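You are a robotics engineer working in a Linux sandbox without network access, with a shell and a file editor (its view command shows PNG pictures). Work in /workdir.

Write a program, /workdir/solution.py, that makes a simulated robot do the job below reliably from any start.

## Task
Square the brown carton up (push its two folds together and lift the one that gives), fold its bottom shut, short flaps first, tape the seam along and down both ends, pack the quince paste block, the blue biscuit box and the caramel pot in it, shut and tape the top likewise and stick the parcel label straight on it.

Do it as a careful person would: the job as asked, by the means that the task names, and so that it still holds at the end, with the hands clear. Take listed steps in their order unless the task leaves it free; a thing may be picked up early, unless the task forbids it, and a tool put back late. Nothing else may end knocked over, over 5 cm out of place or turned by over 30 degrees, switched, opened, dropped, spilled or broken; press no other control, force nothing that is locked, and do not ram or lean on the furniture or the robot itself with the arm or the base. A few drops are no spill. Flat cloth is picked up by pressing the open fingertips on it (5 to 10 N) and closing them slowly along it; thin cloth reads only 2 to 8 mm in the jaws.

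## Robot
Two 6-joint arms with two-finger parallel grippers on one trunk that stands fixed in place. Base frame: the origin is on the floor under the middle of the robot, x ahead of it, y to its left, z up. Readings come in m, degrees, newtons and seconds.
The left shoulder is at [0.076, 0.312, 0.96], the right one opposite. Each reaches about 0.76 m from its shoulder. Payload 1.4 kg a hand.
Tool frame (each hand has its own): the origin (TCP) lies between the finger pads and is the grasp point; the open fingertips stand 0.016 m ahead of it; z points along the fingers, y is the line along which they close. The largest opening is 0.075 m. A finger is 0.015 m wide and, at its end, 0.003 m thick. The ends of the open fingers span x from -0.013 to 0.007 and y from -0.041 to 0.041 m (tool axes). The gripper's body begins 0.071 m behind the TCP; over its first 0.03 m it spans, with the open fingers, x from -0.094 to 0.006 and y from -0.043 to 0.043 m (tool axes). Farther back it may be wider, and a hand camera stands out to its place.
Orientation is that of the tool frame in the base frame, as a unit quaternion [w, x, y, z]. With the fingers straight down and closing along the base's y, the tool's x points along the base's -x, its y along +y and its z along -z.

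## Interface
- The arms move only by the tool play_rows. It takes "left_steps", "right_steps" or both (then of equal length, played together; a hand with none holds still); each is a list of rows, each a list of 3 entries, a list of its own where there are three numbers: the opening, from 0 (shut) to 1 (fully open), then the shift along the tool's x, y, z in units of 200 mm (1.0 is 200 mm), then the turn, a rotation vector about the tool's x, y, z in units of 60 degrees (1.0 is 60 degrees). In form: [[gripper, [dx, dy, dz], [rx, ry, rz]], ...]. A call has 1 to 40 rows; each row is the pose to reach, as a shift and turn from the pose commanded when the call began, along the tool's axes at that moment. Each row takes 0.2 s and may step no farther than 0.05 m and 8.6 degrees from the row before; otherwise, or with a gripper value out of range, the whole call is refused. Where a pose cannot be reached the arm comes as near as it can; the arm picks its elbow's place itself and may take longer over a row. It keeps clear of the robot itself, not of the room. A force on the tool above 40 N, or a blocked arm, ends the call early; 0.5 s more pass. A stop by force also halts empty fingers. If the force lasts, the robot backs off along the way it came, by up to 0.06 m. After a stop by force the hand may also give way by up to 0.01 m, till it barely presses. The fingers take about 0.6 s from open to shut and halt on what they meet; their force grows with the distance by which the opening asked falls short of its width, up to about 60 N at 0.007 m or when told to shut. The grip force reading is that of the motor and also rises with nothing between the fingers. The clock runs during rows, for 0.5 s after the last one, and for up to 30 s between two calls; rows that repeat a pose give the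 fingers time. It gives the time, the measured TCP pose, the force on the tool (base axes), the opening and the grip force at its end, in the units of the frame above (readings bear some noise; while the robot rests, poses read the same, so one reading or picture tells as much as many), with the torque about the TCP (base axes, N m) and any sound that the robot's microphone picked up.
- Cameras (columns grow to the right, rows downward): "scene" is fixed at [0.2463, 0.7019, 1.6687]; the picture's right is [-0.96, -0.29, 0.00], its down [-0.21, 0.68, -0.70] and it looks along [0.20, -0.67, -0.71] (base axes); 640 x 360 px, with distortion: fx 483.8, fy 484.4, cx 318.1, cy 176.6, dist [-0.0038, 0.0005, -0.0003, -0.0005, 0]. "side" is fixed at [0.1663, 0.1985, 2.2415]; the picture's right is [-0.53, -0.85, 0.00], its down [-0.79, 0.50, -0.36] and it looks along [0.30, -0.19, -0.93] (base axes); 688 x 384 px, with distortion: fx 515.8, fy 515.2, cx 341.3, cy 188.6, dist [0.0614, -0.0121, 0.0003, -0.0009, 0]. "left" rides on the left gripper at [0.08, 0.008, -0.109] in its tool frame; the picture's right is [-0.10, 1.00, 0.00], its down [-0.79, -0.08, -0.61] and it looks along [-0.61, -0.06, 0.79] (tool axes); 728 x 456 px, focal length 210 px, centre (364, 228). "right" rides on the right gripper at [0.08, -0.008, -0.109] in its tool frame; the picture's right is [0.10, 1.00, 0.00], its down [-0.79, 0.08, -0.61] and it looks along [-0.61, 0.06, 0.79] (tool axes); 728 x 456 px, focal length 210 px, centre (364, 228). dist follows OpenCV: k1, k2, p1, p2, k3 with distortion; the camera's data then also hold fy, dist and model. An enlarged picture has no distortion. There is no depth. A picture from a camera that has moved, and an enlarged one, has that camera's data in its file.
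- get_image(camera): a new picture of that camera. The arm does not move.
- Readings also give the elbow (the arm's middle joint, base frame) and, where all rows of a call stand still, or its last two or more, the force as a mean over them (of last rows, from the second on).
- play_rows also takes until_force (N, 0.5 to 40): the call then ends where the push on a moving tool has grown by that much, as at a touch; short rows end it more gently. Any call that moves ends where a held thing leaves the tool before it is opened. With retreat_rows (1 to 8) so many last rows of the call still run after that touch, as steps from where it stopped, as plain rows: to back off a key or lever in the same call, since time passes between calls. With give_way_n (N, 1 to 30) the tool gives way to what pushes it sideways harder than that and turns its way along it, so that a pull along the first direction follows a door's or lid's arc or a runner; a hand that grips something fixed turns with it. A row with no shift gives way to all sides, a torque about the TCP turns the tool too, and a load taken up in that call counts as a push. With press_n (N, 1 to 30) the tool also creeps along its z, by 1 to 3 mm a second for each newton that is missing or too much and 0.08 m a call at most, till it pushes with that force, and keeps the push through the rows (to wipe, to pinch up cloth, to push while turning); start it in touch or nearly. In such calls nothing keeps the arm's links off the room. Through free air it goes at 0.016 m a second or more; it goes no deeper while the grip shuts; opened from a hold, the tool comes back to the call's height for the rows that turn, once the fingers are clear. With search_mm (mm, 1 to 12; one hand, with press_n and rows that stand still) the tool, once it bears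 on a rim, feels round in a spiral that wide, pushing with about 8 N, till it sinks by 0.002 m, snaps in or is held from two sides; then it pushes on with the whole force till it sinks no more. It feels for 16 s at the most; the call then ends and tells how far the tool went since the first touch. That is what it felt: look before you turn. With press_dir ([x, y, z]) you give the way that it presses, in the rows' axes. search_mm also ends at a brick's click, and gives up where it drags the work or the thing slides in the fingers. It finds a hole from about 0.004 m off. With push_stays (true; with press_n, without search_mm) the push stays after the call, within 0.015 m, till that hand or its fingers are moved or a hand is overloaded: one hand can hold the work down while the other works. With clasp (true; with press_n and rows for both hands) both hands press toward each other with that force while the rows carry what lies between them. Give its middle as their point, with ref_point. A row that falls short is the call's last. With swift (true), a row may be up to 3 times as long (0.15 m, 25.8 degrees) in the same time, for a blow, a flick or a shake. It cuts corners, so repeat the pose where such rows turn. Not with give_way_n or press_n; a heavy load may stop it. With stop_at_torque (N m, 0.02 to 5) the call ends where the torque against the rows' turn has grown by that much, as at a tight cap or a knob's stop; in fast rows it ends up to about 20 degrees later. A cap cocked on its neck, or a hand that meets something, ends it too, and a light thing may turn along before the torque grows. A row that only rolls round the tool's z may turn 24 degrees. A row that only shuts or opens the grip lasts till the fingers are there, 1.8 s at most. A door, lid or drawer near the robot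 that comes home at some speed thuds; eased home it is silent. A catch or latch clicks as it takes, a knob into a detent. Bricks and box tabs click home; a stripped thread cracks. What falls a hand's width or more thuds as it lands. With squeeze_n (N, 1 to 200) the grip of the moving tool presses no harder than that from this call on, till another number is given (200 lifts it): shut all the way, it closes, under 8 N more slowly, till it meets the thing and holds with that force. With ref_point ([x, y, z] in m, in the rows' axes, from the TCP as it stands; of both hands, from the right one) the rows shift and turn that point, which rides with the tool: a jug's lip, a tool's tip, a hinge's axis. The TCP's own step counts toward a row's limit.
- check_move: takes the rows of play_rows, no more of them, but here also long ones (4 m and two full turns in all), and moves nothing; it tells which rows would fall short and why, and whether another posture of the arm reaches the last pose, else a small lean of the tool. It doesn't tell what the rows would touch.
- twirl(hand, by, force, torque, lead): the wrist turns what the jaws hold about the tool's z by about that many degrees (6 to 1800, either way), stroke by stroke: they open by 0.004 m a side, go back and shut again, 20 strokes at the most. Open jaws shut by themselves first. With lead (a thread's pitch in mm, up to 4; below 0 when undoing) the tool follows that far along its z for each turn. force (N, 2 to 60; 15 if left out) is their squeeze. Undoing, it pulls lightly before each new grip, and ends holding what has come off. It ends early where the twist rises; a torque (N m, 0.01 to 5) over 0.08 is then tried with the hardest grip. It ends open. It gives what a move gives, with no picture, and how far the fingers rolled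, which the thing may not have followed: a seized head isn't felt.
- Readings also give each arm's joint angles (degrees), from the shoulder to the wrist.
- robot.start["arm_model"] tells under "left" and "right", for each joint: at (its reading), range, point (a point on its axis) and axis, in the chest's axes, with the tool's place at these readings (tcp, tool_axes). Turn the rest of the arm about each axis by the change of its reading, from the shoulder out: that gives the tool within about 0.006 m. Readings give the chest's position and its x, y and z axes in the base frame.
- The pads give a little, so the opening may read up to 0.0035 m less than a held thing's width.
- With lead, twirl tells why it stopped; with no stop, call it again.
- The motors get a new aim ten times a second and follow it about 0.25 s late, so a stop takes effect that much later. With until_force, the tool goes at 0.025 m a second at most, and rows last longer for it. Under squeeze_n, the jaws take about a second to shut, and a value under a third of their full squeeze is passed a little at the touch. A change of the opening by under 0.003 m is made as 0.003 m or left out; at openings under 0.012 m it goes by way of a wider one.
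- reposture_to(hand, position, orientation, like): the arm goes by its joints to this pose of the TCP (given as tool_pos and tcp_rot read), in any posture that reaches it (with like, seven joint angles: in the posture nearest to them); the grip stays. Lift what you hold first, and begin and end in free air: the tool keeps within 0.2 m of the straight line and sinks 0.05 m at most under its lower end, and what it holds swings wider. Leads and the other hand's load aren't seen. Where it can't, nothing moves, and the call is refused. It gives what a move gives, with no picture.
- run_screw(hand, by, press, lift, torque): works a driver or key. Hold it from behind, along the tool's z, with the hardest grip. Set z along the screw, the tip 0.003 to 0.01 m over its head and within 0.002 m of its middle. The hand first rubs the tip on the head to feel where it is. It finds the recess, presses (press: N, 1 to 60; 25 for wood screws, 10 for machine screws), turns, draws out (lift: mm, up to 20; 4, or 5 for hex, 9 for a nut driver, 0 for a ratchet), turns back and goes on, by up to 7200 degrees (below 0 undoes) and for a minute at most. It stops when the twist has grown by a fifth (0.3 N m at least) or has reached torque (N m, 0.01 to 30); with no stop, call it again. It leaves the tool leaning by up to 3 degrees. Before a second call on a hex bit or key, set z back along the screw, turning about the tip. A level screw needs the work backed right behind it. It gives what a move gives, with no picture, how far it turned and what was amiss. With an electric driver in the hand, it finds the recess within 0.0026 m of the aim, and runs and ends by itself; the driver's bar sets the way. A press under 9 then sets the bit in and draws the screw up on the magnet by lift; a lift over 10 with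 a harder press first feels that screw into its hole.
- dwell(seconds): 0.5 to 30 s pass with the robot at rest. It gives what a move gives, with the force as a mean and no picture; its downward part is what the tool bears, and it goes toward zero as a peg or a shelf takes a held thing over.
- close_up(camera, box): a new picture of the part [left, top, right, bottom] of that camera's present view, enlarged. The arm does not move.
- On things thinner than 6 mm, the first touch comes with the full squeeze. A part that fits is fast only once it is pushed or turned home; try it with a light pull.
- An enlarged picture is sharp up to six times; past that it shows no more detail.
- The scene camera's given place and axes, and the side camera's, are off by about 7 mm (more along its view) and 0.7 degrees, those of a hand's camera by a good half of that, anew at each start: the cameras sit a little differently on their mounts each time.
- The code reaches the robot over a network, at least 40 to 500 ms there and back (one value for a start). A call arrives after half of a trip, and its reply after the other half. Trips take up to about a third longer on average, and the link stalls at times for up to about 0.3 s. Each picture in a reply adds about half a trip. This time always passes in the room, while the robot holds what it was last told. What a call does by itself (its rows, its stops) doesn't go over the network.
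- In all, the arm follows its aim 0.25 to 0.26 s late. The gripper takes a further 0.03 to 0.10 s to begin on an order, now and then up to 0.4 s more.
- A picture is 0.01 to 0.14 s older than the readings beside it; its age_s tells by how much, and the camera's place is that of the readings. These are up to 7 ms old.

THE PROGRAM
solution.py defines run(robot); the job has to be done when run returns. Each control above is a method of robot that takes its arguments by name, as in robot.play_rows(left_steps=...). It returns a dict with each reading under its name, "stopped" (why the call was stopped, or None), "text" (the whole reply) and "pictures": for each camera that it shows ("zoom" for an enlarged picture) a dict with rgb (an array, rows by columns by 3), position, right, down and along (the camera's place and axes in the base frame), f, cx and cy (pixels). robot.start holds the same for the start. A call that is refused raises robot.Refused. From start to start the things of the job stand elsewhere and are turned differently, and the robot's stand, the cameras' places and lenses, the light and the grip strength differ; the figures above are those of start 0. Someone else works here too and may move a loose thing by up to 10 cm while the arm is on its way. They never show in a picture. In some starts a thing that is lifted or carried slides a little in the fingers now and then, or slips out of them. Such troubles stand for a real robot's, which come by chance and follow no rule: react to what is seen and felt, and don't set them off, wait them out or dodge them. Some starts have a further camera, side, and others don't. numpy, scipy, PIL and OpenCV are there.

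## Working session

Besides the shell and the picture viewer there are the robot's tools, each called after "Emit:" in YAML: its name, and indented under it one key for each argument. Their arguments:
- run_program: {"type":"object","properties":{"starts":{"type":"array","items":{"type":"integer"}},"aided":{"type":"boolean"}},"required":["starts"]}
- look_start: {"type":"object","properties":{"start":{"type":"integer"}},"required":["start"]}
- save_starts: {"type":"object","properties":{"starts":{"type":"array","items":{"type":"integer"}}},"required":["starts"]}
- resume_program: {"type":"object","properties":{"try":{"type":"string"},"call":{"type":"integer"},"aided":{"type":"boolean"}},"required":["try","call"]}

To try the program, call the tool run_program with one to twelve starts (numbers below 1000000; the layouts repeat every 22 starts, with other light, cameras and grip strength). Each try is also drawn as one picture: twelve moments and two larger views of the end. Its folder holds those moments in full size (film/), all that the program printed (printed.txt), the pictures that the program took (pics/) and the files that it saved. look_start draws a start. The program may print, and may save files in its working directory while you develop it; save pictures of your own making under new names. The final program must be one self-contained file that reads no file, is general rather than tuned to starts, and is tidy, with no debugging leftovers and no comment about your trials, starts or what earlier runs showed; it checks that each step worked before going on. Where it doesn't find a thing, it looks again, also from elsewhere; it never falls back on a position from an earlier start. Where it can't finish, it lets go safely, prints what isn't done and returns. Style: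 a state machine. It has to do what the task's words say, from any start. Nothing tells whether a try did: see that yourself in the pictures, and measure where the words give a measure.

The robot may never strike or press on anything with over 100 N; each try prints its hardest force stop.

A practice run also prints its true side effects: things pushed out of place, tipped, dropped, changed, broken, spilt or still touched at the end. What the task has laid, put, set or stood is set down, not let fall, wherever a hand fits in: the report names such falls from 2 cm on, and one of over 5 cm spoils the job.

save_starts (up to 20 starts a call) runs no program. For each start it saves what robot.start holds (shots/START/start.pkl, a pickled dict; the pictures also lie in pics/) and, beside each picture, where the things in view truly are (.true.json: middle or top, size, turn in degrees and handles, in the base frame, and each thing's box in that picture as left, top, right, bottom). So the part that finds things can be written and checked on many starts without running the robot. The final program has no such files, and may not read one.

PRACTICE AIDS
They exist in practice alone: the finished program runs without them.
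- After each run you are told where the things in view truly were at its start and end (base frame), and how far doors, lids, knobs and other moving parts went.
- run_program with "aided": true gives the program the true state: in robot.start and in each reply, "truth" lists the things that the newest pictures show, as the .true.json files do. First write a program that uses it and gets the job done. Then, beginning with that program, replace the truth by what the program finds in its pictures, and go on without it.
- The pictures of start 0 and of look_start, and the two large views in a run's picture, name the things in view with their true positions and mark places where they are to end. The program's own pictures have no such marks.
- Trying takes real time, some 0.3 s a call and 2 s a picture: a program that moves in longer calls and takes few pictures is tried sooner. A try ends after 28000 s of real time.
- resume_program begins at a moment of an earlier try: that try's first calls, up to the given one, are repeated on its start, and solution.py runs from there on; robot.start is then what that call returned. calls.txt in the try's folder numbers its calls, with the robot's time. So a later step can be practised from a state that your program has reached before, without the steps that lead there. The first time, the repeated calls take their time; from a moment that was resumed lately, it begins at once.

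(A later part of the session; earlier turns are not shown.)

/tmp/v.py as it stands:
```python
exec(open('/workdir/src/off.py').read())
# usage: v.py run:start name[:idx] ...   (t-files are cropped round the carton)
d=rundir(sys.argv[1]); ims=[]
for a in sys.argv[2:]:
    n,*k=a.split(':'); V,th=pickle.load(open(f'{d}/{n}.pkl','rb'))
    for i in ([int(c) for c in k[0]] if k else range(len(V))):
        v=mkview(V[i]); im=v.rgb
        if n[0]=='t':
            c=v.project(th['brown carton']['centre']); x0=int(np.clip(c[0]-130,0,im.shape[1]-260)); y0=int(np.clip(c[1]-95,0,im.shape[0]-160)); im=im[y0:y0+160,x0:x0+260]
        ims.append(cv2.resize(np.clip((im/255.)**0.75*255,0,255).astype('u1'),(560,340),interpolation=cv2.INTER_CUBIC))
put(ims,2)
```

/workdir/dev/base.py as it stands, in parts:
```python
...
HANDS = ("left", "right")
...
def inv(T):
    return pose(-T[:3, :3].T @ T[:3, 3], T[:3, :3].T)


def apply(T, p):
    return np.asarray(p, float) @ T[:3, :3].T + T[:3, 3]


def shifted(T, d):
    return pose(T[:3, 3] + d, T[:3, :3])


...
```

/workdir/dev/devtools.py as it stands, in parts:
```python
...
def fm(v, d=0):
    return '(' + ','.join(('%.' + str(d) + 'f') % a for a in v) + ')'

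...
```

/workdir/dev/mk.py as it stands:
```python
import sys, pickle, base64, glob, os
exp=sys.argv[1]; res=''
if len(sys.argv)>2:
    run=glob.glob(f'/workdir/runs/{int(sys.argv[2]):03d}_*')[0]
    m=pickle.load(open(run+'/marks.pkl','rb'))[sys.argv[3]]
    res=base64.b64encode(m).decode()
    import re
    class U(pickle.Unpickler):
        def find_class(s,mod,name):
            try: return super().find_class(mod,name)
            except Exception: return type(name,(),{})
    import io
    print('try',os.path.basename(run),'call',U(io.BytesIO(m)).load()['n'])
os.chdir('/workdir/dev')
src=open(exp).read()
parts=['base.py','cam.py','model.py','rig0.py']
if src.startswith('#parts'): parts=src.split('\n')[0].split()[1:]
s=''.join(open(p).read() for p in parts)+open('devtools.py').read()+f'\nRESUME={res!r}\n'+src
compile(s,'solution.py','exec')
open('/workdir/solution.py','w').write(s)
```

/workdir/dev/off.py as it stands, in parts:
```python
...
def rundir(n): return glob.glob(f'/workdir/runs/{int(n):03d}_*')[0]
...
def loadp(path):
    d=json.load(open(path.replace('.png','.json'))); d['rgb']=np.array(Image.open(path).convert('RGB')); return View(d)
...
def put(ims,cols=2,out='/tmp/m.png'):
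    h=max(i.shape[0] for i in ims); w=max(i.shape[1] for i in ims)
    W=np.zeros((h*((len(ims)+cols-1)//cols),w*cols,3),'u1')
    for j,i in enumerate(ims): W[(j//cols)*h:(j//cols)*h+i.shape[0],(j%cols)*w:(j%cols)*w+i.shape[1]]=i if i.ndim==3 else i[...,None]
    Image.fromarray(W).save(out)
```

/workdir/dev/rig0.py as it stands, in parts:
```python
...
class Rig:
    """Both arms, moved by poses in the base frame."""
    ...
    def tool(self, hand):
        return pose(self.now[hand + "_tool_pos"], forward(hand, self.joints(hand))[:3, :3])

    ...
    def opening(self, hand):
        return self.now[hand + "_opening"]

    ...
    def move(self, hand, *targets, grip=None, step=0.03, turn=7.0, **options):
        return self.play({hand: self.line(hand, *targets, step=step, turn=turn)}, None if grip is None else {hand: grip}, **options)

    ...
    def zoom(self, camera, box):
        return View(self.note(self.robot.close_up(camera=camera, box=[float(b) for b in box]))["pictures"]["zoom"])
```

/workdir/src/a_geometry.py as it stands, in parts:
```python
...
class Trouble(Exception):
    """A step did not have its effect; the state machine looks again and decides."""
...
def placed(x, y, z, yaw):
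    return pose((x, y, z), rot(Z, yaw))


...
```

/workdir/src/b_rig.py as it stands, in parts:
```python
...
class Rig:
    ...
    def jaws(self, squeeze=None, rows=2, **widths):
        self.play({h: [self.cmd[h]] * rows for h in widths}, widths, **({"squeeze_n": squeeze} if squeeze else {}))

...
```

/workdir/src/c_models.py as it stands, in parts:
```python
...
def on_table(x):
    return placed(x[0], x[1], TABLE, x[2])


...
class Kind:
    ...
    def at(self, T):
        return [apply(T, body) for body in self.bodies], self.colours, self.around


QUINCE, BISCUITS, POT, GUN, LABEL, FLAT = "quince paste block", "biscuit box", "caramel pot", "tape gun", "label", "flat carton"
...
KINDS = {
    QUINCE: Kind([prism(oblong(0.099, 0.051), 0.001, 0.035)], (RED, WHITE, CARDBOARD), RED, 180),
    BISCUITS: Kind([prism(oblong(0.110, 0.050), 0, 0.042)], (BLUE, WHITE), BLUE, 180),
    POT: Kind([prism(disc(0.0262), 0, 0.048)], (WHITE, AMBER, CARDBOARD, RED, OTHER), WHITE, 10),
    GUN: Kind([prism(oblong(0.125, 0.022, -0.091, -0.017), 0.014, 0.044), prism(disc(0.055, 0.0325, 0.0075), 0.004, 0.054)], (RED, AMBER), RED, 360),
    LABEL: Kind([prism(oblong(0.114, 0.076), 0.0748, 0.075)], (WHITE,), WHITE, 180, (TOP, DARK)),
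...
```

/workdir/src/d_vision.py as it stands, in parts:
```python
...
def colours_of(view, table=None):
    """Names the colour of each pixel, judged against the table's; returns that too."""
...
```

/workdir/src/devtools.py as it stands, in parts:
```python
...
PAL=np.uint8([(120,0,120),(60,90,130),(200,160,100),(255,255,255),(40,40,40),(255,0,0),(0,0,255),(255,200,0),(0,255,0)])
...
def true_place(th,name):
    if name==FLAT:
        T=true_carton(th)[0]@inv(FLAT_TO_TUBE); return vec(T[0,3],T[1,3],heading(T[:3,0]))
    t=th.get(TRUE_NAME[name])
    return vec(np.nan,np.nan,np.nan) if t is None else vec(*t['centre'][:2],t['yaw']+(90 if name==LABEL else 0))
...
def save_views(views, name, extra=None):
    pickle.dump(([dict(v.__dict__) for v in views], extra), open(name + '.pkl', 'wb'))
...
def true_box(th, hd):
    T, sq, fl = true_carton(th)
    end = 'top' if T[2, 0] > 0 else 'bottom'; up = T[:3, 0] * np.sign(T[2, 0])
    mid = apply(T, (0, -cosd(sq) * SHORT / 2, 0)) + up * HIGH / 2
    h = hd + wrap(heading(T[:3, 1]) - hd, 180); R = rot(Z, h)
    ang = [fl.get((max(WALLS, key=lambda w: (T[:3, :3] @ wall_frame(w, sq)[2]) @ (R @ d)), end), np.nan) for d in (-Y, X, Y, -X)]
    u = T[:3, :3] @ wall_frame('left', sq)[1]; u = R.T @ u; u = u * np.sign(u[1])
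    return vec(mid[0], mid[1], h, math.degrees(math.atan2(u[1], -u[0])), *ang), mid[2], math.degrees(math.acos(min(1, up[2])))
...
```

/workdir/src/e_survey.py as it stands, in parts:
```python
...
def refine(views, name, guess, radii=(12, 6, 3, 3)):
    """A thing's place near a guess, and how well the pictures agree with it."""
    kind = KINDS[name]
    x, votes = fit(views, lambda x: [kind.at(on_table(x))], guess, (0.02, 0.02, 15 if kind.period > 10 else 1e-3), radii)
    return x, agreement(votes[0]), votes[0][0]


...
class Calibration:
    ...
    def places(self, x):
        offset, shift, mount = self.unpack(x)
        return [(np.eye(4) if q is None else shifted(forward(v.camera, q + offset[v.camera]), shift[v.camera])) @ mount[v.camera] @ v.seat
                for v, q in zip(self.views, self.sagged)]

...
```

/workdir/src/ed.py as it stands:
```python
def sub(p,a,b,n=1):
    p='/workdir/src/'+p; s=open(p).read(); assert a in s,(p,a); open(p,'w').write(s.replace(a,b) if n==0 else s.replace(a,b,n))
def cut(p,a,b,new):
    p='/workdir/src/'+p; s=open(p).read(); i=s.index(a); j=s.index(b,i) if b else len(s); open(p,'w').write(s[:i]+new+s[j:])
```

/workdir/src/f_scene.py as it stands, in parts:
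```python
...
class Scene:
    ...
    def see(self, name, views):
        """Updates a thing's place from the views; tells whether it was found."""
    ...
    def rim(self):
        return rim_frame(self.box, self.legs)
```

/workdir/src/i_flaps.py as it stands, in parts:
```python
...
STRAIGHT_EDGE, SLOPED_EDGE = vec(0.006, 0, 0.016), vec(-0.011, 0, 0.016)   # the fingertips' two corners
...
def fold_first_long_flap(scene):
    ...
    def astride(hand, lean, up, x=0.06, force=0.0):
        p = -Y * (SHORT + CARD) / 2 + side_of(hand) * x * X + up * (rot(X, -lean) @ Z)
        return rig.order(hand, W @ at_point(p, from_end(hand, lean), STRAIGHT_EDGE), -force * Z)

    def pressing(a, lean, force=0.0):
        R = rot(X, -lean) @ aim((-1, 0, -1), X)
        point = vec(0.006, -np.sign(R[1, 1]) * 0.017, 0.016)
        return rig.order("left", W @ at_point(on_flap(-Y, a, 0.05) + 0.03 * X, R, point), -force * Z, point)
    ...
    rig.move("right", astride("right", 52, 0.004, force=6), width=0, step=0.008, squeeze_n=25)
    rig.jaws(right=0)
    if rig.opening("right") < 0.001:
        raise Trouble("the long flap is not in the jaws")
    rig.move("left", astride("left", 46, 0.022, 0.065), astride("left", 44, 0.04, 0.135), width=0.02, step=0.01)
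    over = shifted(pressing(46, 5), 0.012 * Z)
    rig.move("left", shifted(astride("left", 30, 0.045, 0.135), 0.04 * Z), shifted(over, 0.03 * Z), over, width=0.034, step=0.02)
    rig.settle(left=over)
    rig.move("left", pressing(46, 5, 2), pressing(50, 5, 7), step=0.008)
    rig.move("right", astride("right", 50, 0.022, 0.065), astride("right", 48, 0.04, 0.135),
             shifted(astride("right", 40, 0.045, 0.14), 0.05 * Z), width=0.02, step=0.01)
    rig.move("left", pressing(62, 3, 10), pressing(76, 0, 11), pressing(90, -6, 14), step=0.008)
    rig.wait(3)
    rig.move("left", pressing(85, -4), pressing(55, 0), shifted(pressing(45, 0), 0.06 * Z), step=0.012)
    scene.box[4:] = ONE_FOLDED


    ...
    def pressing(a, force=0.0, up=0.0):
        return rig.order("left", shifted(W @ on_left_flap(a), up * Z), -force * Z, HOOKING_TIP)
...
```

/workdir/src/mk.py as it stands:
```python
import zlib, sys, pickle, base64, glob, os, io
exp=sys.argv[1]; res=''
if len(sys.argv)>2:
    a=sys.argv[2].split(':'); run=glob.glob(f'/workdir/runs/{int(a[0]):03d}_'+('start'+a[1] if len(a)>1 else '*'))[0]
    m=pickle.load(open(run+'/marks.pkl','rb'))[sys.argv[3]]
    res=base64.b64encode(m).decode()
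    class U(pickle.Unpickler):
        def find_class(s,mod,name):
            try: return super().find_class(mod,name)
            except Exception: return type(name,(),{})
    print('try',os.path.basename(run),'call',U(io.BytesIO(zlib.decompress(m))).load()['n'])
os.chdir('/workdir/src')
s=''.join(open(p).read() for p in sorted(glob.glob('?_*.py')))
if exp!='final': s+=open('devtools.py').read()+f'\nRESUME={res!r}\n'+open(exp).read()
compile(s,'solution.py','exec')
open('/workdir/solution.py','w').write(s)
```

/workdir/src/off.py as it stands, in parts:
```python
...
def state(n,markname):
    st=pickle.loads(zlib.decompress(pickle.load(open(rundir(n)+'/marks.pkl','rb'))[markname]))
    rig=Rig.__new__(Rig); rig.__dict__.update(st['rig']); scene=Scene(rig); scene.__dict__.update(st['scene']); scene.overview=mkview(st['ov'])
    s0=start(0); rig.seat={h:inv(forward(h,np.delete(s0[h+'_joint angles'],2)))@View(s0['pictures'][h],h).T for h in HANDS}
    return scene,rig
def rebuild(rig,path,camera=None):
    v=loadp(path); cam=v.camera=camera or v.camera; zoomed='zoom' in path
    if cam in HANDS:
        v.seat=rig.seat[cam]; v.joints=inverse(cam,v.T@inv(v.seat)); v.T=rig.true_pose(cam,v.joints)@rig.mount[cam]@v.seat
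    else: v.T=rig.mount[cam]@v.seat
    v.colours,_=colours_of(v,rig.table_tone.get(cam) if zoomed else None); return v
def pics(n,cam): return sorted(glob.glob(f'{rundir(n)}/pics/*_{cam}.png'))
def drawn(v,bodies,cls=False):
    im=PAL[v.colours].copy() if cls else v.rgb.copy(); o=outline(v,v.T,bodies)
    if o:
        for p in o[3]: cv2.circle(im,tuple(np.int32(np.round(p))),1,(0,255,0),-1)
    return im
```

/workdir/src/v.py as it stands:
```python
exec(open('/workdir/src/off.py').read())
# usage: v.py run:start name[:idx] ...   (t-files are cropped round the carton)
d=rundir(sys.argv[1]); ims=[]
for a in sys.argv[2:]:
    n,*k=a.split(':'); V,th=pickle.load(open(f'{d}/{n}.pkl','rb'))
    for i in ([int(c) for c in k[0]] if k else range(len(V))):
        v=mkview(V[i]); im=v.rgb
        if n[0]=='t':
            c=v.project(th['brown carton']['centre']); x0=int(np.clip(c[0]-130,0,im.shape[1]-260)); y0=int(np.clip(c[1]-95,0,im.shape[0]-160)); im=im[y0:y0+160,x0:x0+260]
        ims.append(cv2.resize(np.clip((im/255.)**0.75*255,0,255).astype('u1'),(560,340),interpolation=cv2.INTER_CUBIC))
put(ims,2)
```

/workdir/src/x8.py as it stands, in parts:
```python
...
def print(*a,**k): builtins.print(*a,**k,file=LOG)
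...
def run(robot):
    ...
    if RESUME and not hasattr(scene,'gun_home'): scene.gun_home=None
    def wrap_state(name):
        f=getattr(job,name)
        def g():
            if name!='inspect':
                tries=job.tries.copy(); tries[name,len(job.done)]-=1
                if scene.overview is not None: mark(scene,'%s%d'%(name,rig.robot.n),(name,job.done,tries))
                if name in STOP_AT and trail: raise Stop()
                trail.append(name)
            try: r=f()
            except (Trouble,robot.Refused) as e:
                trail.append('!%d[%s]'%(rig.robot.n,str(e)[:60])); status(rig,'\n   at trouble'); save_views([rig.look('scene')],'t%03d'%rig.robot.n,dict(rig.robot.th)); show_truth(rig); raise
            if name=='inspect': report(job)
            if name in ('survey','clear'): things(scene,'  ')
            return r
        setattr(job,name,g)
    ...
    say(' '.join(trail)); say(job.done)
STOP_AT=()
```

```bash
cd /workdir/runs; sed -n 94,120p 077_start0/calls.txt | cut -c1-200; ls 077_start9/film | tr '\n' ' '; ls 077_start0/pics | sed -n 1,20p | tr '\n' ' '
```

```text
94 152.9 s get_image
95 156.4 s play_rows
96 156.5 s close_up
97 156.7 s get_image
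98 156.9 s get_image
99 158.7 s play_rows
100 159.5 s play_rows
101 160.3 s play_rows
102 161.1 s play_rows
103 167.0 s play_rows
104 171.2 s play_rows
105 172.2 s play_rows
106 173.3 s play_rows
107 176.9 s play_rows
108 179.7 s play_rows
109 180.6 s play_rows
110 181.4 s play_rows
111 182.2 s play_rows
112 184.4 s play_rows
113 189.3 s play_rows
114 191.7 s play_rows
115 195.3 s dwell
116 199.2 s play_rows
117 202.2 s play_rows
118 202.3 s close_up
119 202.5 s get_image
120 202.7 s get_image
00_0s.png 01_24s.png 02_52s.png 03_78s.png 04_108s.png 05_175s.png 06_221s.png 07_320s.png 08_395s.png 09_496s.png 10_693s.png 11_718s.png 000_left.json 000_left.png 000_right.json 000_right.png 000_scene.json 000_scene.png 000_side.json 000_side.png 004_scene.json 004_scene.png 005_right.json 005_right.png 006_left.json 006_left.png 007_side.json 007_side.png 009_right.json 009_right.png 010_left.json 010_left.png 
```

View /workdir/runs/077_start0/film.png

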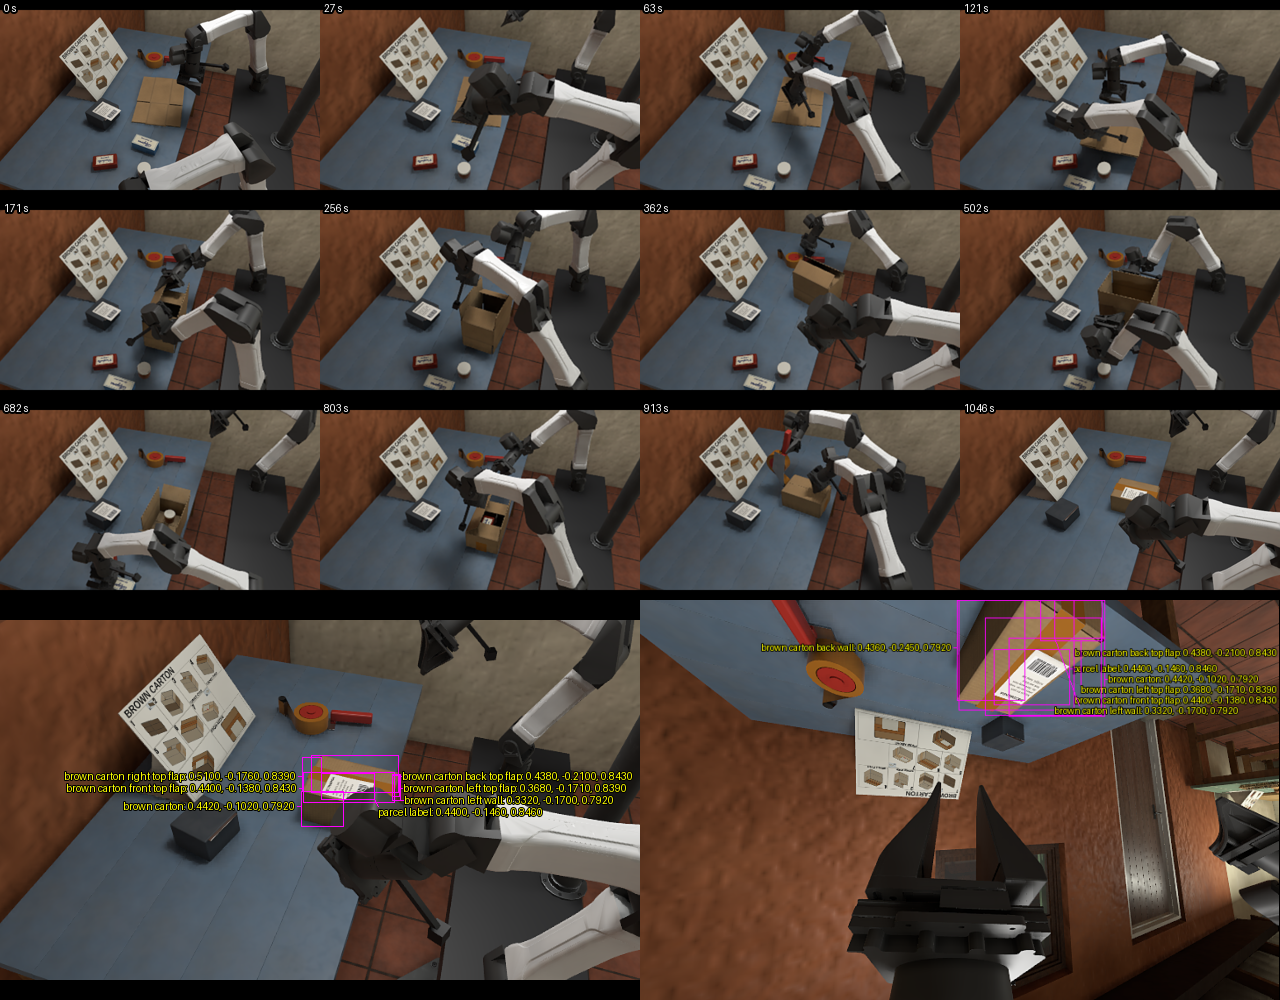

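```bash
cd /workdir/src; python3 - <<'E'
from ed import *
sub('x8.py',"            try: r=f()\n","            tracing[0]=name in TRACE\n            try: r=f()\n")
sub('x8.py',"    def wrap_state(name):","""    tracing=[False]; _play=Rig.play
    def play(self,*a,**k):
        try: _play(self,*a,**k)
        finally:
            if tracing[0] and scene.box is not None:
                n=rig.robot.n; rig.robot.fresh={}; save_views([rig.zoom(scene.overview,scene.rim()[:3,3],0.17)],'z%03d'%n,dict(rig.robot.fresh))
                try:
                    t,z,tilt=true_box(rig.robot.fresh,scene.box[2]); F=inv(placed(t[0],t[1],z,t[2]))
                    print('  @%d'%n,fm(t*(1000,1000,1,1,1,1,1,1)),'tilt%.0f'%tilt,*[h[0]+fm(1000*apply(F@rig.tool(h),STRAIGHT_EDGE))+'o%.0f'%(1000*rig.opening(h)) for h in HANDS])
                except Exception as e: print('  @%d'%n,repr(e))
    Rig.play=play
    def wrap_state(name):""")
sub('x8.py',"STOP_AT=()","")
sub('mk.py',"+open(exp).read()","+open(exp).read()+'STOP_AT=%r;TRACE=%r\\n'%(os.environ.get('STOP','').split(','),os.environ.get('TRACE','').split(','))")
E
STOP=second_flap,place,spread,first_flaps TRACE=first_flaps python3 mk.py x8.py 77:0 first_flaps94
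```

```text
try 077_start0 call 94
```

Emit:
resume_program:
  try: "077_start0"
  call: 94
  aided: true

```text
start 0: the program ran to its end; ended at 206 s after 43 calls; force stops 0; side effects: none; picture: runs/078_start0/film.png
truly, at the start (base frame, m): brown carton middle [0.511, -0.118, 0.742], turned -80.0 degrees; quince paste block middle [0.629, 0.25, 0.758], turned 25.0 degrees; brown carton inside top [0.467, -0.125, 0.813], turned -80.0 degrees; blue biscuit box middle [0.497, 0.12, 0.761], turned -5.0 degrees; caramel pot middle [0.458, 0.241, 0.764], turned 73.0 degrees; parcel label middle [0.722, 0.029, 0.815], turned -103.0 degrees; brown carton left bottom flap middle [0.424, -0.097, 0.748], turned to 0.0 degrees (shut 90.0, open 0.0); brown carton front bottom flap middle [0.426, -0.132, 0.742], turned to 0.0 degrees (shut 90.0, open 0.0); brown carton left wall middle [0.505, -0.083, 0.748], turned to 2.0 degrees (shut 90.0, open 0.0); brown carton back bottom flap middle [0.449, -0.27, 0.751], turned to 0.0 degrees (shut 90.0, open 0.0); brown carton back wall middle [0.534, -0.256, 0.751], turned to 178.0 degrees (shut 90.0, open 0.0); brown carton left top flap middle [0.586, -0.069, 0.748], turned to 0.0 degrees (shut 90.0, open 0.0); brown carton front top flap middle [0.596, -0.103, 0.742], turned to 0.0 degrees (shut 90.0, open 0.0); brown carton back top flap middle [0.62, -0.241, 0.751], turned to 0.0 degrees (shut 90.0, open 0.0)
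truly, at the end (base frame, m): brown carton middle [0.366, -0.143, 0.861], turned -76.0 degrees; quince paste block middle [0.629, 0.25, 0.758], turned 25.0 degrees; brown carton inside top [0.435, -0.126, 0.906], turned -76.0 degrees; blue biscuit box middle [0.526, 0.33, 0.761], turned 0.0 degrees; caramel pot middle [0.458, 0.241, 0.764], turned 73.0 degrees; parcel label middle [0.722, 0.029, 0.815], turned -103.0 degrees; brown carton front bottom flap middle [0.366, -0.143, 0.948], turned to 0.3 degrees (shut 90.0, open 0.0); brown carton right bottom flap middle [0.453, -0.196, 0.912], turned to 83.8 degrees (shut 90.0, open 0.0); brown carton right wall middle [0.461, -0.23, 0.861], turned to 89.4 degrees (shut 90.0, open 0.0); brown carton back bottom flap middle [0.491, -0.114, 0.945], turned to 23.8 degrees (shut 90.0, open 0.0); brown carton left bottom flap middle [0.418, -0.057, 0.914], turned to 81.3 degrees (shut 90.0, open 0.0); brown carton right top flap middle [0.461, -0.23, 0.779], turned to 0.2 degrees (shut 90.0, open 0.0); brown carton left wall middle [0.41, -0.023, 0.861], turned to 89.4 degrees (shut 90.0, open 0.0); brown carton front top flap middle [0.366, -0.143, 0.775], turned to 0.3 degrees (shut 90.0, open 0.0); brown carton back wall middle [0.505, -0.11, 0.861], turned to 90.6 degrees (shut 90.0, open 0.0); brown carton left top flap middle [0.411, -0.023, 0.779], turned to 0.9 degrees (shut 90.0, open 0.0)
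truly, parts that move: brown carton left bottom flap turns from 90 (shut) to 0 (open) degrees: 0 at the start, 0 to 117.8 on the way, 81.3 at the end; brown carton front bottom flap turns from 90 (shut) to 0 (open) degrees: 0 at the start, 0 to 0.3 on the way, 0.3 at the end; brown carton left wall turns from 90 (shut) to 0 (open) degrees: 2 at the start, 2 to 135 on the way, 89.4 at the end; brown carton back bottom flap turns from 90 (shut) to 0 (open) degrees: 0 at the start, -11.5 to 52.6 on the way, 23.8 at the end; brown carton back wall turns from 90 (shut) to 0 (open) degrees: 178 at the start, 45 to 178 on the way, 90.6 at the end; brown carton left top flap turns from 90 (shut) to 0 (open) degrees: 0 at the start, 0 to 3.6 on the way, 0.9 at the end; brown carton front top flap turns from 90 (shut) to 0 (open) degrees: 0 at the start, 0 to 1.6 on the way, 0.3 at the end; brown carton back top flap turns from 90 (shut) to 0 (open) degrees: 0 at the start, -1.4 to 1.2 on the way, -0.4 at the end
first_flaps
[]
```

```bash
cd /workdir/runs; cat $(ls -d 0*|tail -1)/log.txt | cut -c1-400
```

```text
MARK first_flaps94 t152
  @95 (432,5,90,90,0,-0,0,-0) tilt0 l(146,-78,100)o75 r(-135,-77,102)o75
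   confirm (-2,0,0) 0.91
  @100 (432,5,90,90,0,-0,0,-0) tilt0 l(147,-78,47)o75 r(-132,-80,50)o75
  @102 (432,5,90,90,0,-0,0,-0) tilt0 l(141,-77,43)o75 r(-130,-74,38)o75
  @104 (432,5,90,90,0,-0,0,-0) tilt0 l(142,-77,42)o75 r(-131,-75,42)o75
  @106 (432,5,90,90,0,-0,0,-0) tilt0 l(141,-76,41)o75 r(-132,-79,50)o75
  @108 (432,6,90,90,0,118,0,117) tilt0 l(71,-76,-10)o75 r(-65,-75,-8)o75
   shorts (-10,-8)
  @110 (436,7,90,90,42,98,0,98) tilt0 l(65,-69,3)o14 r(-60,-71,3)o15
  @112 (435,6,90,90,52,98,0,91) tilt0 l(64,-69,5)o16 r(-60,-71,4)o3
  @114 (435,6,89,90,52,98,0,91) tilt0 l(64,-69,5)o16 r(-60,-71,4)o3
  @116 (435,6,90,90,52,87,0,91) tilt0 l(139,-41,26)o20 r(-60,-71,4)o3
  @118 (435,6,90,90,52,87,0,91) tilt0 l(35,-18,50)o34 r(-60,-71,4)o3
  @120 (435,6,90,90,52,87,0,91) tilt0 l(32,-17,48)o34 r(-60,-71,4)o3
  @122 (435,6,90,90,53,87,0,91) tilt0 l(35,-20,29)o34 r(-60,-71,4)o3
  @124 (394,-78,92,87,24,82,0,88) tilt23 l(129,-45,-23)o34 r(-55,-77,43)o20
  @126 (435,-127,104,91,24,81,0,84) tilt0 l(203,-17,-60)o34 r(-14,-35,73)o20
  @129 (435,-127,104,91,24,81,0,84) tilt0 l(156,-55,98)o34 r(-14,-35,73)o20
   box (435,-127,104,91,24,81,0,84) e (1,5,-0,0,1,5,-1,3)  a0.92
   (wide search 1)
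MARK place137 t204
```

```bash
cd /workdir/src; python3 v.py 78 z116 z122 z124 z126
```

```text
(no output)
```

View /tmp/m.png

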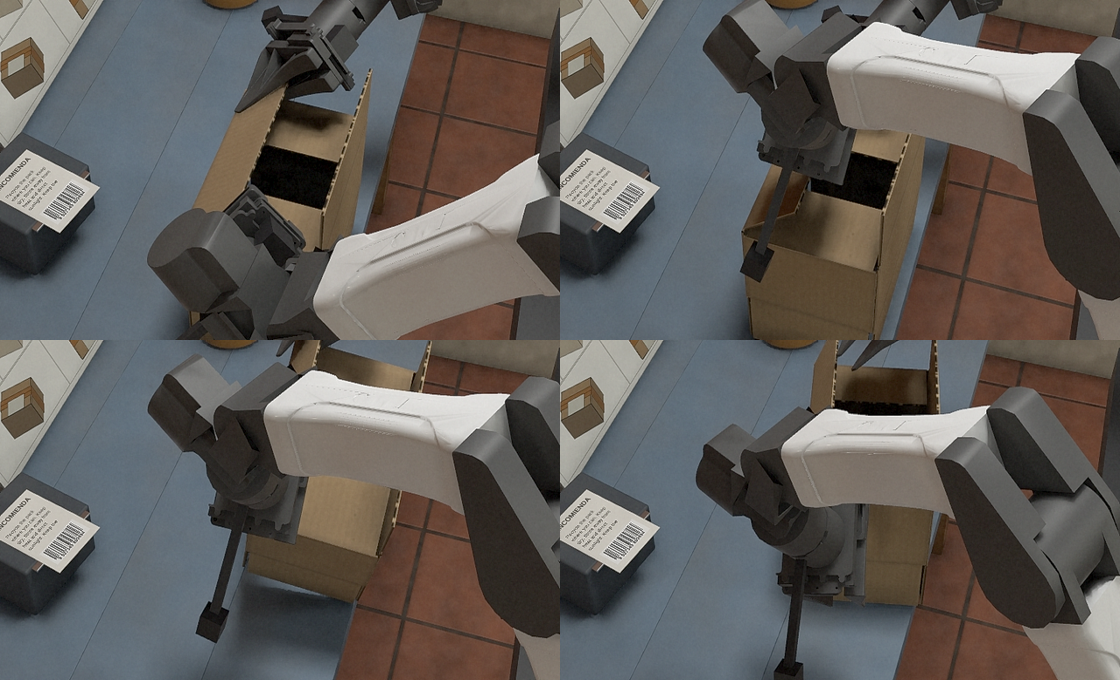

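```bash
cd /workdir/src; cp i_flaps.py /tmp/i_flaps.bak; python3 - <<'E'
from ed import *
cut('i_flaps.py','    rig.move("right", astride("right", 50, 0.022, 0.065)','    rig.move("left", pressing(62','''    rig.jaws(right=0.02)
    for T in (astride("right", 51, 0.013, 0.062), astride("right", 50, 0.022, 0.065), astride("right", 49, 0.028, 0.09), astride("right", 49, 0.034, 0.11), astride("right", 48, 0.04, 0.135), shifted(astride("right", 40, 0.045, 0.14), 0.05 * Z)):
        rig.move("right", T, step=0.01)
''')
E
STOP=second_flap,place,spread,first_flaps TRACE=first_flaps python3 mk.py x8.py 77:0 first_flaps94; cp /tmp/i_flaps.bak i_flaps.py
```

```text
try 077_start0 call 94
```

Emit:
resume_program:
  try: "077_start0"
  call: 94
  aided: true

```text
start 0: the program ran to its end; ended at 215 s after 59 calls; force stops 0; side effects: none; picture: runs/079_start0/film.png
truly, at the start (base frame, m): brown carton middle [0.511, -0.118, 0.742], turned -80.0 degrees; quince paste block middle [0.629, 0.25, 0.758], turned 25.0 degrees; brown carton inside top [0.467, -0.125, 0.813], turned -80.0 degrees; blue biscuit box middle [0.497, 0.12, 0.761], turned -5.0 degrees; caramel pot middle [0.458, 0.241, 0.764], turned 73.0 degrees; parcel label middle [0.722, 0.029, 0.815], turned -103.0 degrees; brown carton left bottom flap middle [0.424, -0.097, 0.748], turned to 0.0 degrees (shut 90.0, open 0.0); brown carton front bottom flap middle [0.426, -0.132, 0.742], turned to 0.0 degrees (shut 90.0, open 0.0); brown carton left wall middle [0.505, -0.083, 0.748], turned to 2.0 degrees (shut 90.0, open 0.0); brown carton back bottom flap middle [0.449, -0.27, 0.751], turned to 0.0 degrees (shut 90.0, open 0.0); brown carton back wall middle [0.534, -0.256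, 0.751], turned to 178.0 degrees (shut 90.0, open 0.0); brown carton left top flap middle [0.586, -0.069, 0.748], turned to 0.0 degrees (shut 90.0, open 0.0); brown carton front top flap middle [0.596, -0.103, 0.742], turned to 0.0 degrees (shut 90.0, open 0.0); brown carton back top flap middle [0.62, -0.241, 0.751], turned to 0.0 degrees (shut 90.0, open 0.0)
truly, at the end (base frame, m): brown carton middle [0.359, -0.112, 0.861], turned -84.0 degrees; quince paste block middle [0.629, 0.25, 0.758], turned 25.0 degrees; brown carton inside top [0.431, -0.105, 0.906], turned -84.0 degrees; blue biscuit box middle [0.526, 0.33, 0.761], turned 0.0 degrees; caramel pot middle [0.458, 0.241, 0.764], turned 73.0 degrees; parcel label middle [0.722, 0.029, 0.815], turned -103.0 degrees; brown carton front bottom flap middle [0.36, -0.112, 0.948], turned to 0.3 degrees (shut 90.0, open 0.0); brown carton right bottom flap middle [0.439, -0.177, 0.911], turned to 85.7 degrees (shut 90.0, open 0.0); brown carton right wall middle [0.442, -0.213, 0.861], turned to 88.5 degrees (shut 90.0, open 0.0); brown carton back bottom flap middle [0.489, -0.102, 0.945], turned to 23.4 degrees (shut 90.0, open 0.0); brown carton left wall middle [0.42, 0.0, 0.861], turned to 88.5 degrees (shut 90.0, open 0.0); brown carton left bottom flap middle [0.423, -0.035, 0.915], turned to 79.1 degrees (shut 90.0, open 0.0); brown carton right top flap middle [0.442, -0.213, 0.779], turned to 0.4 degrees (shut 90.0, open 0.0); brown carton back wall middle [0.503, -0.101, 0.861], turned to 91.5 degrees (shut 90.0, open 0.0); brown carton front top flap middle [0.359, -0.112, 0.775], turned to -0.1 degrees (shut 90.0, open 0.0); brown carton left top flap middle [0.42, 0.0, 0.779], turned to 0.2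 degrees (shut 90.0, open 0.0)
truly, parts that move: brown carton left bottom flap turns from 90 (shut) to 0 (open) degrees: 0 at the start, 0 to 117.7 on the way, 79.1 at the end; brown carton front bottom flap turns from 90 (shut) to 0 (open) degrees: 0 at the start, 0 to 0.3 on the way, 0.3 at the end; brown carton left wall turns from 90 (shut) to 0 (open) degrees: 2 at the start, 2 to 89.8 on the way, 88.5 at the end; brown carton back bottom flap turns from 90 (shut) to 0 (open) degrees: 0 at the start, 0 to 52 on the way, 23.4 at the end; brown carton back wall turns from 90 (shut) to 0 (open) degrees: 178 at the start, 90.2 to 178 on the way, 91.5 at the end; brown carton left top flap turns from 90 (shut) to 0 (open) degrees: 0 at the start, -0.3 to 1 on the way, 0.2 at the end; brown carton front top flap turns from 90 (shut) to 0 (open) degrees: 0 at the start, -0.1 to 1.3 on the way, -0.1 at the end; brown carton back top flap turns from 90 (shut) to 0 (open) degrees: 0 at the start, -2.6 to 0.9 on the way, -0.3 at the end
first_flaps
[]
```

```bash
cd /workdir/runs; tail -15 $(ls -d 0*|tail -1)/log.txt | cut -c1-400
```

```text
  @120 (432,8,90,91,52,86,0,91) tilt0 l(31,-20,45)o34 r(-61,-71,4)o3
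  @122 (432,8,90,91,52,86,0,91) tilt0 l(32,-21,45)o34 r(-61,-71,4)o3
  @124 (432,8,90,91,52,86,0,91) tilt0 l(34,-23,28)o34 r(-61,-71,4)o3
  @126 (430,8,90,91,49,86,0,96) tilt0 l(35,-26,28)o34 r(-61,-75,7)o20
  @128 (421,6,93,91,38,84,0,89) tilt0 l(37,-37,28)o35 r(-63,-75,12)o20
  @130 (409,4,93,91,33,83,0,88) tilt2 l(40,-42,25)o34 r(-62,-75,13)o20
  @132 (397,-16,93,91,30,82,0,88) tilt2 l(63,-48,16)o34 r(-64,-77,14)o20
  @134 (392,-37,92,91,28,81,0,88) tilt2 l(85,-53,10)o34 r(-65,-76,13)o21
  @137 (390,-57,91,91,26,80,0,88) tilt5 l(100,-55,8)o34 r(-64,-77,17)o20
  @139 (431,-106,96,92,23,79,0,86) tilt0 l(149,-29,10)o33 r(-27,-43,82)o20
  @141 (431,-106,96,92,23,79,0,86) tilt0 l(170,-8,-45)o33 r(-28,-44,84)o20
  @144 (431,-106,96,92,23,79,0,86) tilt0 l(135,-40,116)o33 r(-28,-44,84)o20
   box (431,-106,96,92,23,79,0,86) e (1,4,0,0,3,7,-1,1)  a0.93
   (wide search 1)
MARK place153 t214
```

```bash
cd /workdir/src; python3 - <<'E'
from ed import *
cut('i_flaps.py','    rig.move("left", pressing(46, 5, 2), pressing(50, 5, 7), step=0.008)','    rig.move("left", pressing(62','''    rig.move("left", pressing(46, 5, 2), pressing(52, 5, 11), step=0.008)
    rig.jaws(right=0.02)
    rig.move("right", astride("right", 52, 0.045, 0.135), shifted(astride("right", 40, 0.045, 0.14), 0.05 * Z), step=0.01)
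    if apply(inv(W) @ rig.tool("left"), STRAIGHT_EDGE)[2] < -0.008:
        raise Trouble("the fingers have slid off the long flap")
''')
sub('i_flaps.py','pressing(62, 3, 10), pressing(76, 0, 11)','pressing(62, 3, 11), pressing(76, 0, 11)')
E
cat > /tmp/a.py <<'E'
exec(open('/workdir/src/off.py').read())
ims=[]
for run,mk,n0 in (('77:2','pack313',313),('77:13','pack287',287),('77:0','pack352',352)):
    scene,rig=state(run,mk); name=POT if run!='77:0' else BISCUITS
    th=pickle.load(open(sorted(glob.glob(rundir(run)+'/t*.pkl'))[-1 if run!='77:13' else 1],'rb'))[1]
    print(run,'known',fm(scene.places[name]*(1000,1000,1)),'true',fm(true_place(th,name)*(1000,1000,1)))
    fs=[p for p in pics(run,'left') if int(os.path.basename(p)[:3])>=0]
    print(len(fs),[os.path.basename(p) for p in fs[-3:]], json.load(open(fs[-1].replace('.png','.json'))).keys())
E
python3 /tmp/a.py; sed -n 313,345p ../runs/077_start2/calls.txt | tr '\n' ';'
```

```text
77:2 known (560,258,180) true (545,260,107)
76 ['523_left.png', '528_left.png', '540_left.png'] dict_keys(['position', 'right', 'down', 'along', 'f', 'cx', 'cy', 'age_s'])
77:13 known (456,362,0) true (427,280,127)
101 ['627_left.png', '632_left.png', '644_left.png'] dict_keys(['position', 'right', 'down', 'along', 'f', 'cx', 'cy', 'age_s'])
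77:0 known (525,336,180) true (525,330,0)
76 ['663_left.png', '667_left.png', '690_left.png'] dict_keys(['position', 'right', 'down', 'along', 'f', 'cx', 'cy', 'age_s'])
313 576.1 s get_image;314 579.1 s play_rows;315 579.4 s get_image;316 580.7 s play_rows;317 582.8 s play_rows;318 583.0 s get_image;319 583.4 s get_image;320 583.8 s get_image;321 584.1 s get_image;322 587.1 s play_rows;323 587.3 s get_image;324 587.7 s get_image;325 588.1 s get_image;326 588.5 s get_image;327 591.4 s play_rows;328 591.7 s get_image;329 592.0 s get_image;330 592.4 s get_image;331 592.8 s get_image;332 595.0 s play_rows;333 595.3 s get_image;334 595.7 s get_image;335 596.1 s get_image;336 596.5 s get_image;337 598.5 s play_rows;338 598.8 s get_image;339 599.1 s get_image;340 599.5 s get_image;341 599.9 s get_image;342 602.5 s play_rows;343 602.7 s get_image;344 603.1 s get_image;345 603.4 s get_image;
```

```bash
cd /workdir/src; cat >> off.py <<'E'
def shot_index(run):
    calls=[l.split() for l in open(rundir(run)+'/calls.txt') if l[0].isdigit()]
    ns=[int(c[0]) for c in calls if c[-1] in ('get_image','close_up')]
    fs=sorted((p for p in glob.glob(rundir(run)+'/pics/*.png') if not os.path.basename(p).startswith('000_')),key=lambda p:int(os.path.basename(p).split('_')[0]))
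    return dict(zip(ns[len(ns)-len(fs):],fs))
def shot(rig,run,call):
    p=shot_index(run)[call]; return rebuild(rig,p,'scene' if 'zoom' in p else None)
def bright(im): return np.clip((im/255.)**0.75*255,0,255).astype('u1')
E
cat > /tmp/a.py <<'E'
exec(open('/workdir/src/off.py').read())
ims=[]
for run,mk,n0,k in (('77:2','pack313',313,1),('77:13','pack287',287,3),('77:0','pack352',352,2)):
    scene,rig=state(run,mk); name=POT if run!='77:0' else BISCUITS
    I=shot_index(run); ns=[n for n in I if n>n0 and 'left' in I[n]][:8]
    for j,n in enumerate(ns):
        v=shot(rig,run,n); x,sh,cnt=refine([v],name,scene.places[name]); ok=scene.see(name,[v])
        print(run,n,fm(x*(1000,1000,1)),'%.2f'%sh,cnt,ok,fm(scene.places[name]*(1000,1000,1)))
        if j<k:
            b=KINDS[name].at(on_table(scene.places[name]))[0]
            ims.append(np.hstack([bright(drawn(v,b))[40:300,214:514],drawn(v,b,True)[40:300,214:514]]))
put(ims,2)
E
python3 /tmp/a.py
```

```text
77:2 315 (545,261,180) 0.55 35.0 False (560,258,180)
77:2 320 (546,264,180) 0.49 19.0 False (560,258,180)
77:2 325 (547,263,180) 0.49 18.0 False (560,258,180)
77:2 330 (546,262,180) 0.47 18.0 False (560,258,180)
77:2 335 (547,262,180) 0.54 22.0 False (560,258,180)
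77:2 340 (548,263,180) 0.66 29.0 True (548,263,180)
77:2 345 (548,261,180) 0.33 14.0 False (548,263,180)
77:2 357 (545,262,180) 0.50 19.0 False (548,263,180)
77:13 289 (455,360,0) 0.70 38.0 True (455,360,0)
77:13 292 (455,360,0) 0.00 0.0 True (432,280,-0)
77:13 295 (431,280,-0) 0.76 38.0 True (431,280,-0)
77:13 298 (431,280,-0) 0.00 0.0 False (431,280,-0)
77:13 303 (433,283,-0) 0.59 17.0 True (433,283,-0)
77:13 308 (435,284,-0) 0.68 26.0 True (435,284,-0)
77:13 312 (431,281,-0) 0.76 39.0 True (431,281,-0)
77:13 317 (431,281,-0) 0.00 0.0 False (431,281,-0)
77:0 354 (524,335,180) 0.85 69.0 True (524,335,180)
77:0 357 (525,334,180) 0.87 80.0 True (525,334,180)
77:0 366 (525,335,180) 0.83 67.0 True (525,335,180)
77:0 376 (526,336,180) 0.78 46.0 True (526,336,180)
77:0 379 (523,334,180) 0.84 68.0 True (523,334,180)
77:0 382 (525,334,180) 0.86 79.0 True (525,334,180)
77:0 393 (524,336,180) 0.84 67.0 True (524,336,180)
77:0 403 (526,336,180) 0.79 45.0 True (526,336,180)
```

View /tmp/m.png

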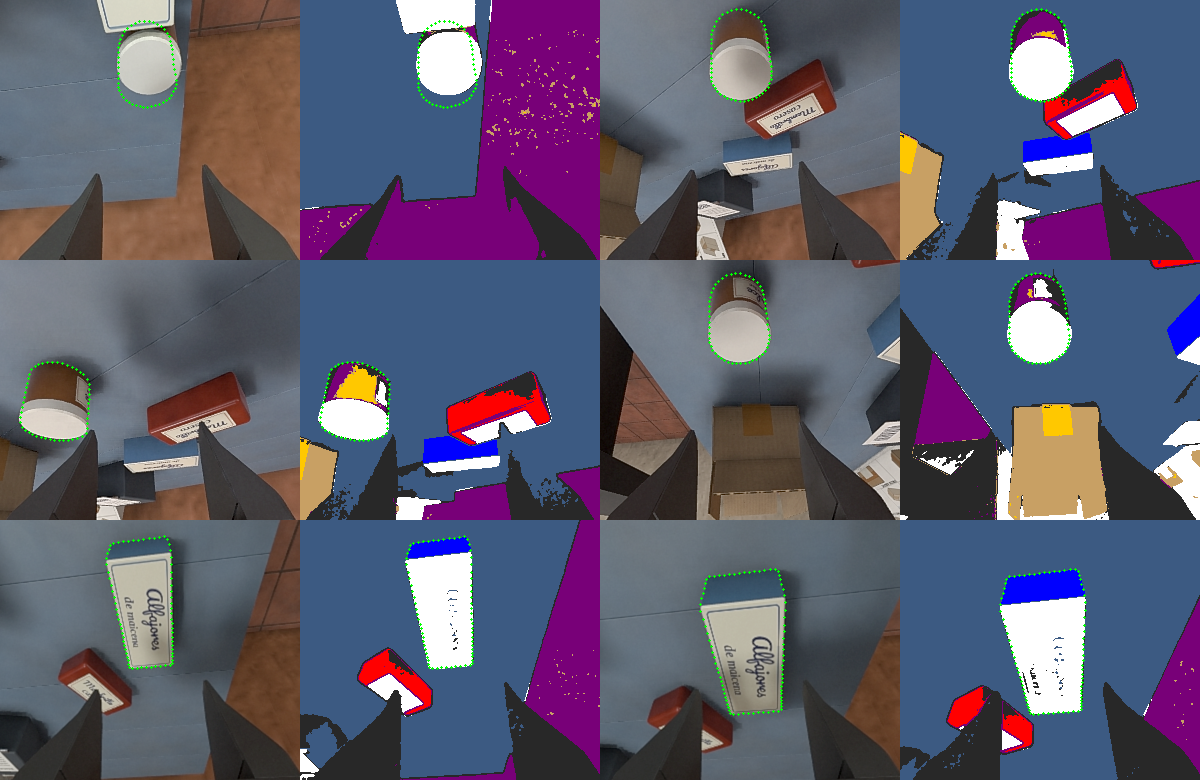

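```bash
cd /workdir/src; cat > /tmp/a.py <<'E'
exec(open('/workdir/src/off.py').read())
for run,mk in (('77:13','pack287'),('77:0','pack352'),('77:9','tape221')):
    scene,rig=state(run,mk); I=shot_index(run)
    for cam in HANDS:
        ns=[n for n in I if cam in I[n]]
        T=np.array([colours_of(loadp(I[n]))[1] for n in ns]); m=np.median(T,0)
        print(run,cam,fm(m,2),'p5',fm(np.percentile(T,5,0)-m,2),'p95',fm(np.percentile(T,95,0)-m,2),[(n,fm(t-m,2)) for n,t in zip(ns,T) if abs(t[0]-m[0])>.08])
ims=[]
for run,mk,ns in (('77:13','pack287',[298]),('77:0','pack352',[342,348,432,438,472,479]),('77:9','tape221',[n for n in shot_index('77:9') if 230<n<238])):
    scene,rig=state(run,mk); I=shot_index(run)
    for n in ns:
        n=min((k for k in I if 'left' in I[k] or run=='77:9' and 'right' in I[k]),key=lambda k:abs(k-n)); print(n)
        v=shot(rig,run,n); ims.append(np.hstack([bright(v.rgb)[20:320,214:514],PAL[v.colours][20:320,214:514]]))
put(ims[:8],2)
E
python3 /tmp/a.py
```

```text
77:13 left (-0.21,-0.09,4.55) p5 (-0.48,-0.28,-0.40) p95 (0.01,0.01,0.08) [(298, '(-0.48,-0.28,-0.40)'), (317, '(-0.48,-0.28,-0.40)'), (334, '(-0.48,-0.28,-0.37)'), (364, '(-0.48,-0.28,-0.36)'), (381, '(-0.48,-0.28,-0.38)'), (400, '(-0.48,-0.28,-0.36)'), (417, '(-0.48,-0.28,-0.32)'), (447, '(-0.48,-0.28,-0.39)'), (464, '(-0.48,-0.29,-0.40)'), (481, '(-0.49,-0.29,-0.44)'), (498, '(-0.48,-0.28,-0.38)'), (526, '(-0.48,-0.29,-0.41)'), (545, '(-0.49,-0.29,-0.43)'), (564, '(-0.48,-0.28,-0.38)'), (581, '(-0.48,-0.28,-0.35)')]
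77:13 right (-0.29,-0.14,4.51) p5 (-0.01,-0.00,-0.08) p95 (0.04,0.02,0.11) [(246, '(0.20,0.10,-0.02)'), (269, '(0.14,0.06,-0.08)')]
77:0 left (-0.25,-0.14,4.48) p5 (-0.02,-0.02,-0.08) p95 (0.02,0.01,0.08) []
77:0 right (-0.30,-0.17,4.61) p5 (-0.01,-0.00,-0.13) p95 (0.03,0.02,0.09) []
77:9 left (-0.20,-0.11,4.31) p5 (-0.01,-0.01,-0.09) p95 (0.02,0.02,0.09) []
77:9 right (-0.29,-0.16,4.36) p5 (-0.02,-0.01,-0.17) p95 (0.21,0.10,0.09) [(102, '(0.26,0.12,-0.15)'), (116, '(0.24,0.11,0.28)'), (130, '(0.20,0.10,0.00)'), (173, '(0.20,0.10,0.05)'), (327, '(0.21,0.11,-0.45)')]
298
342
348
432
438
472
479
234
234
```

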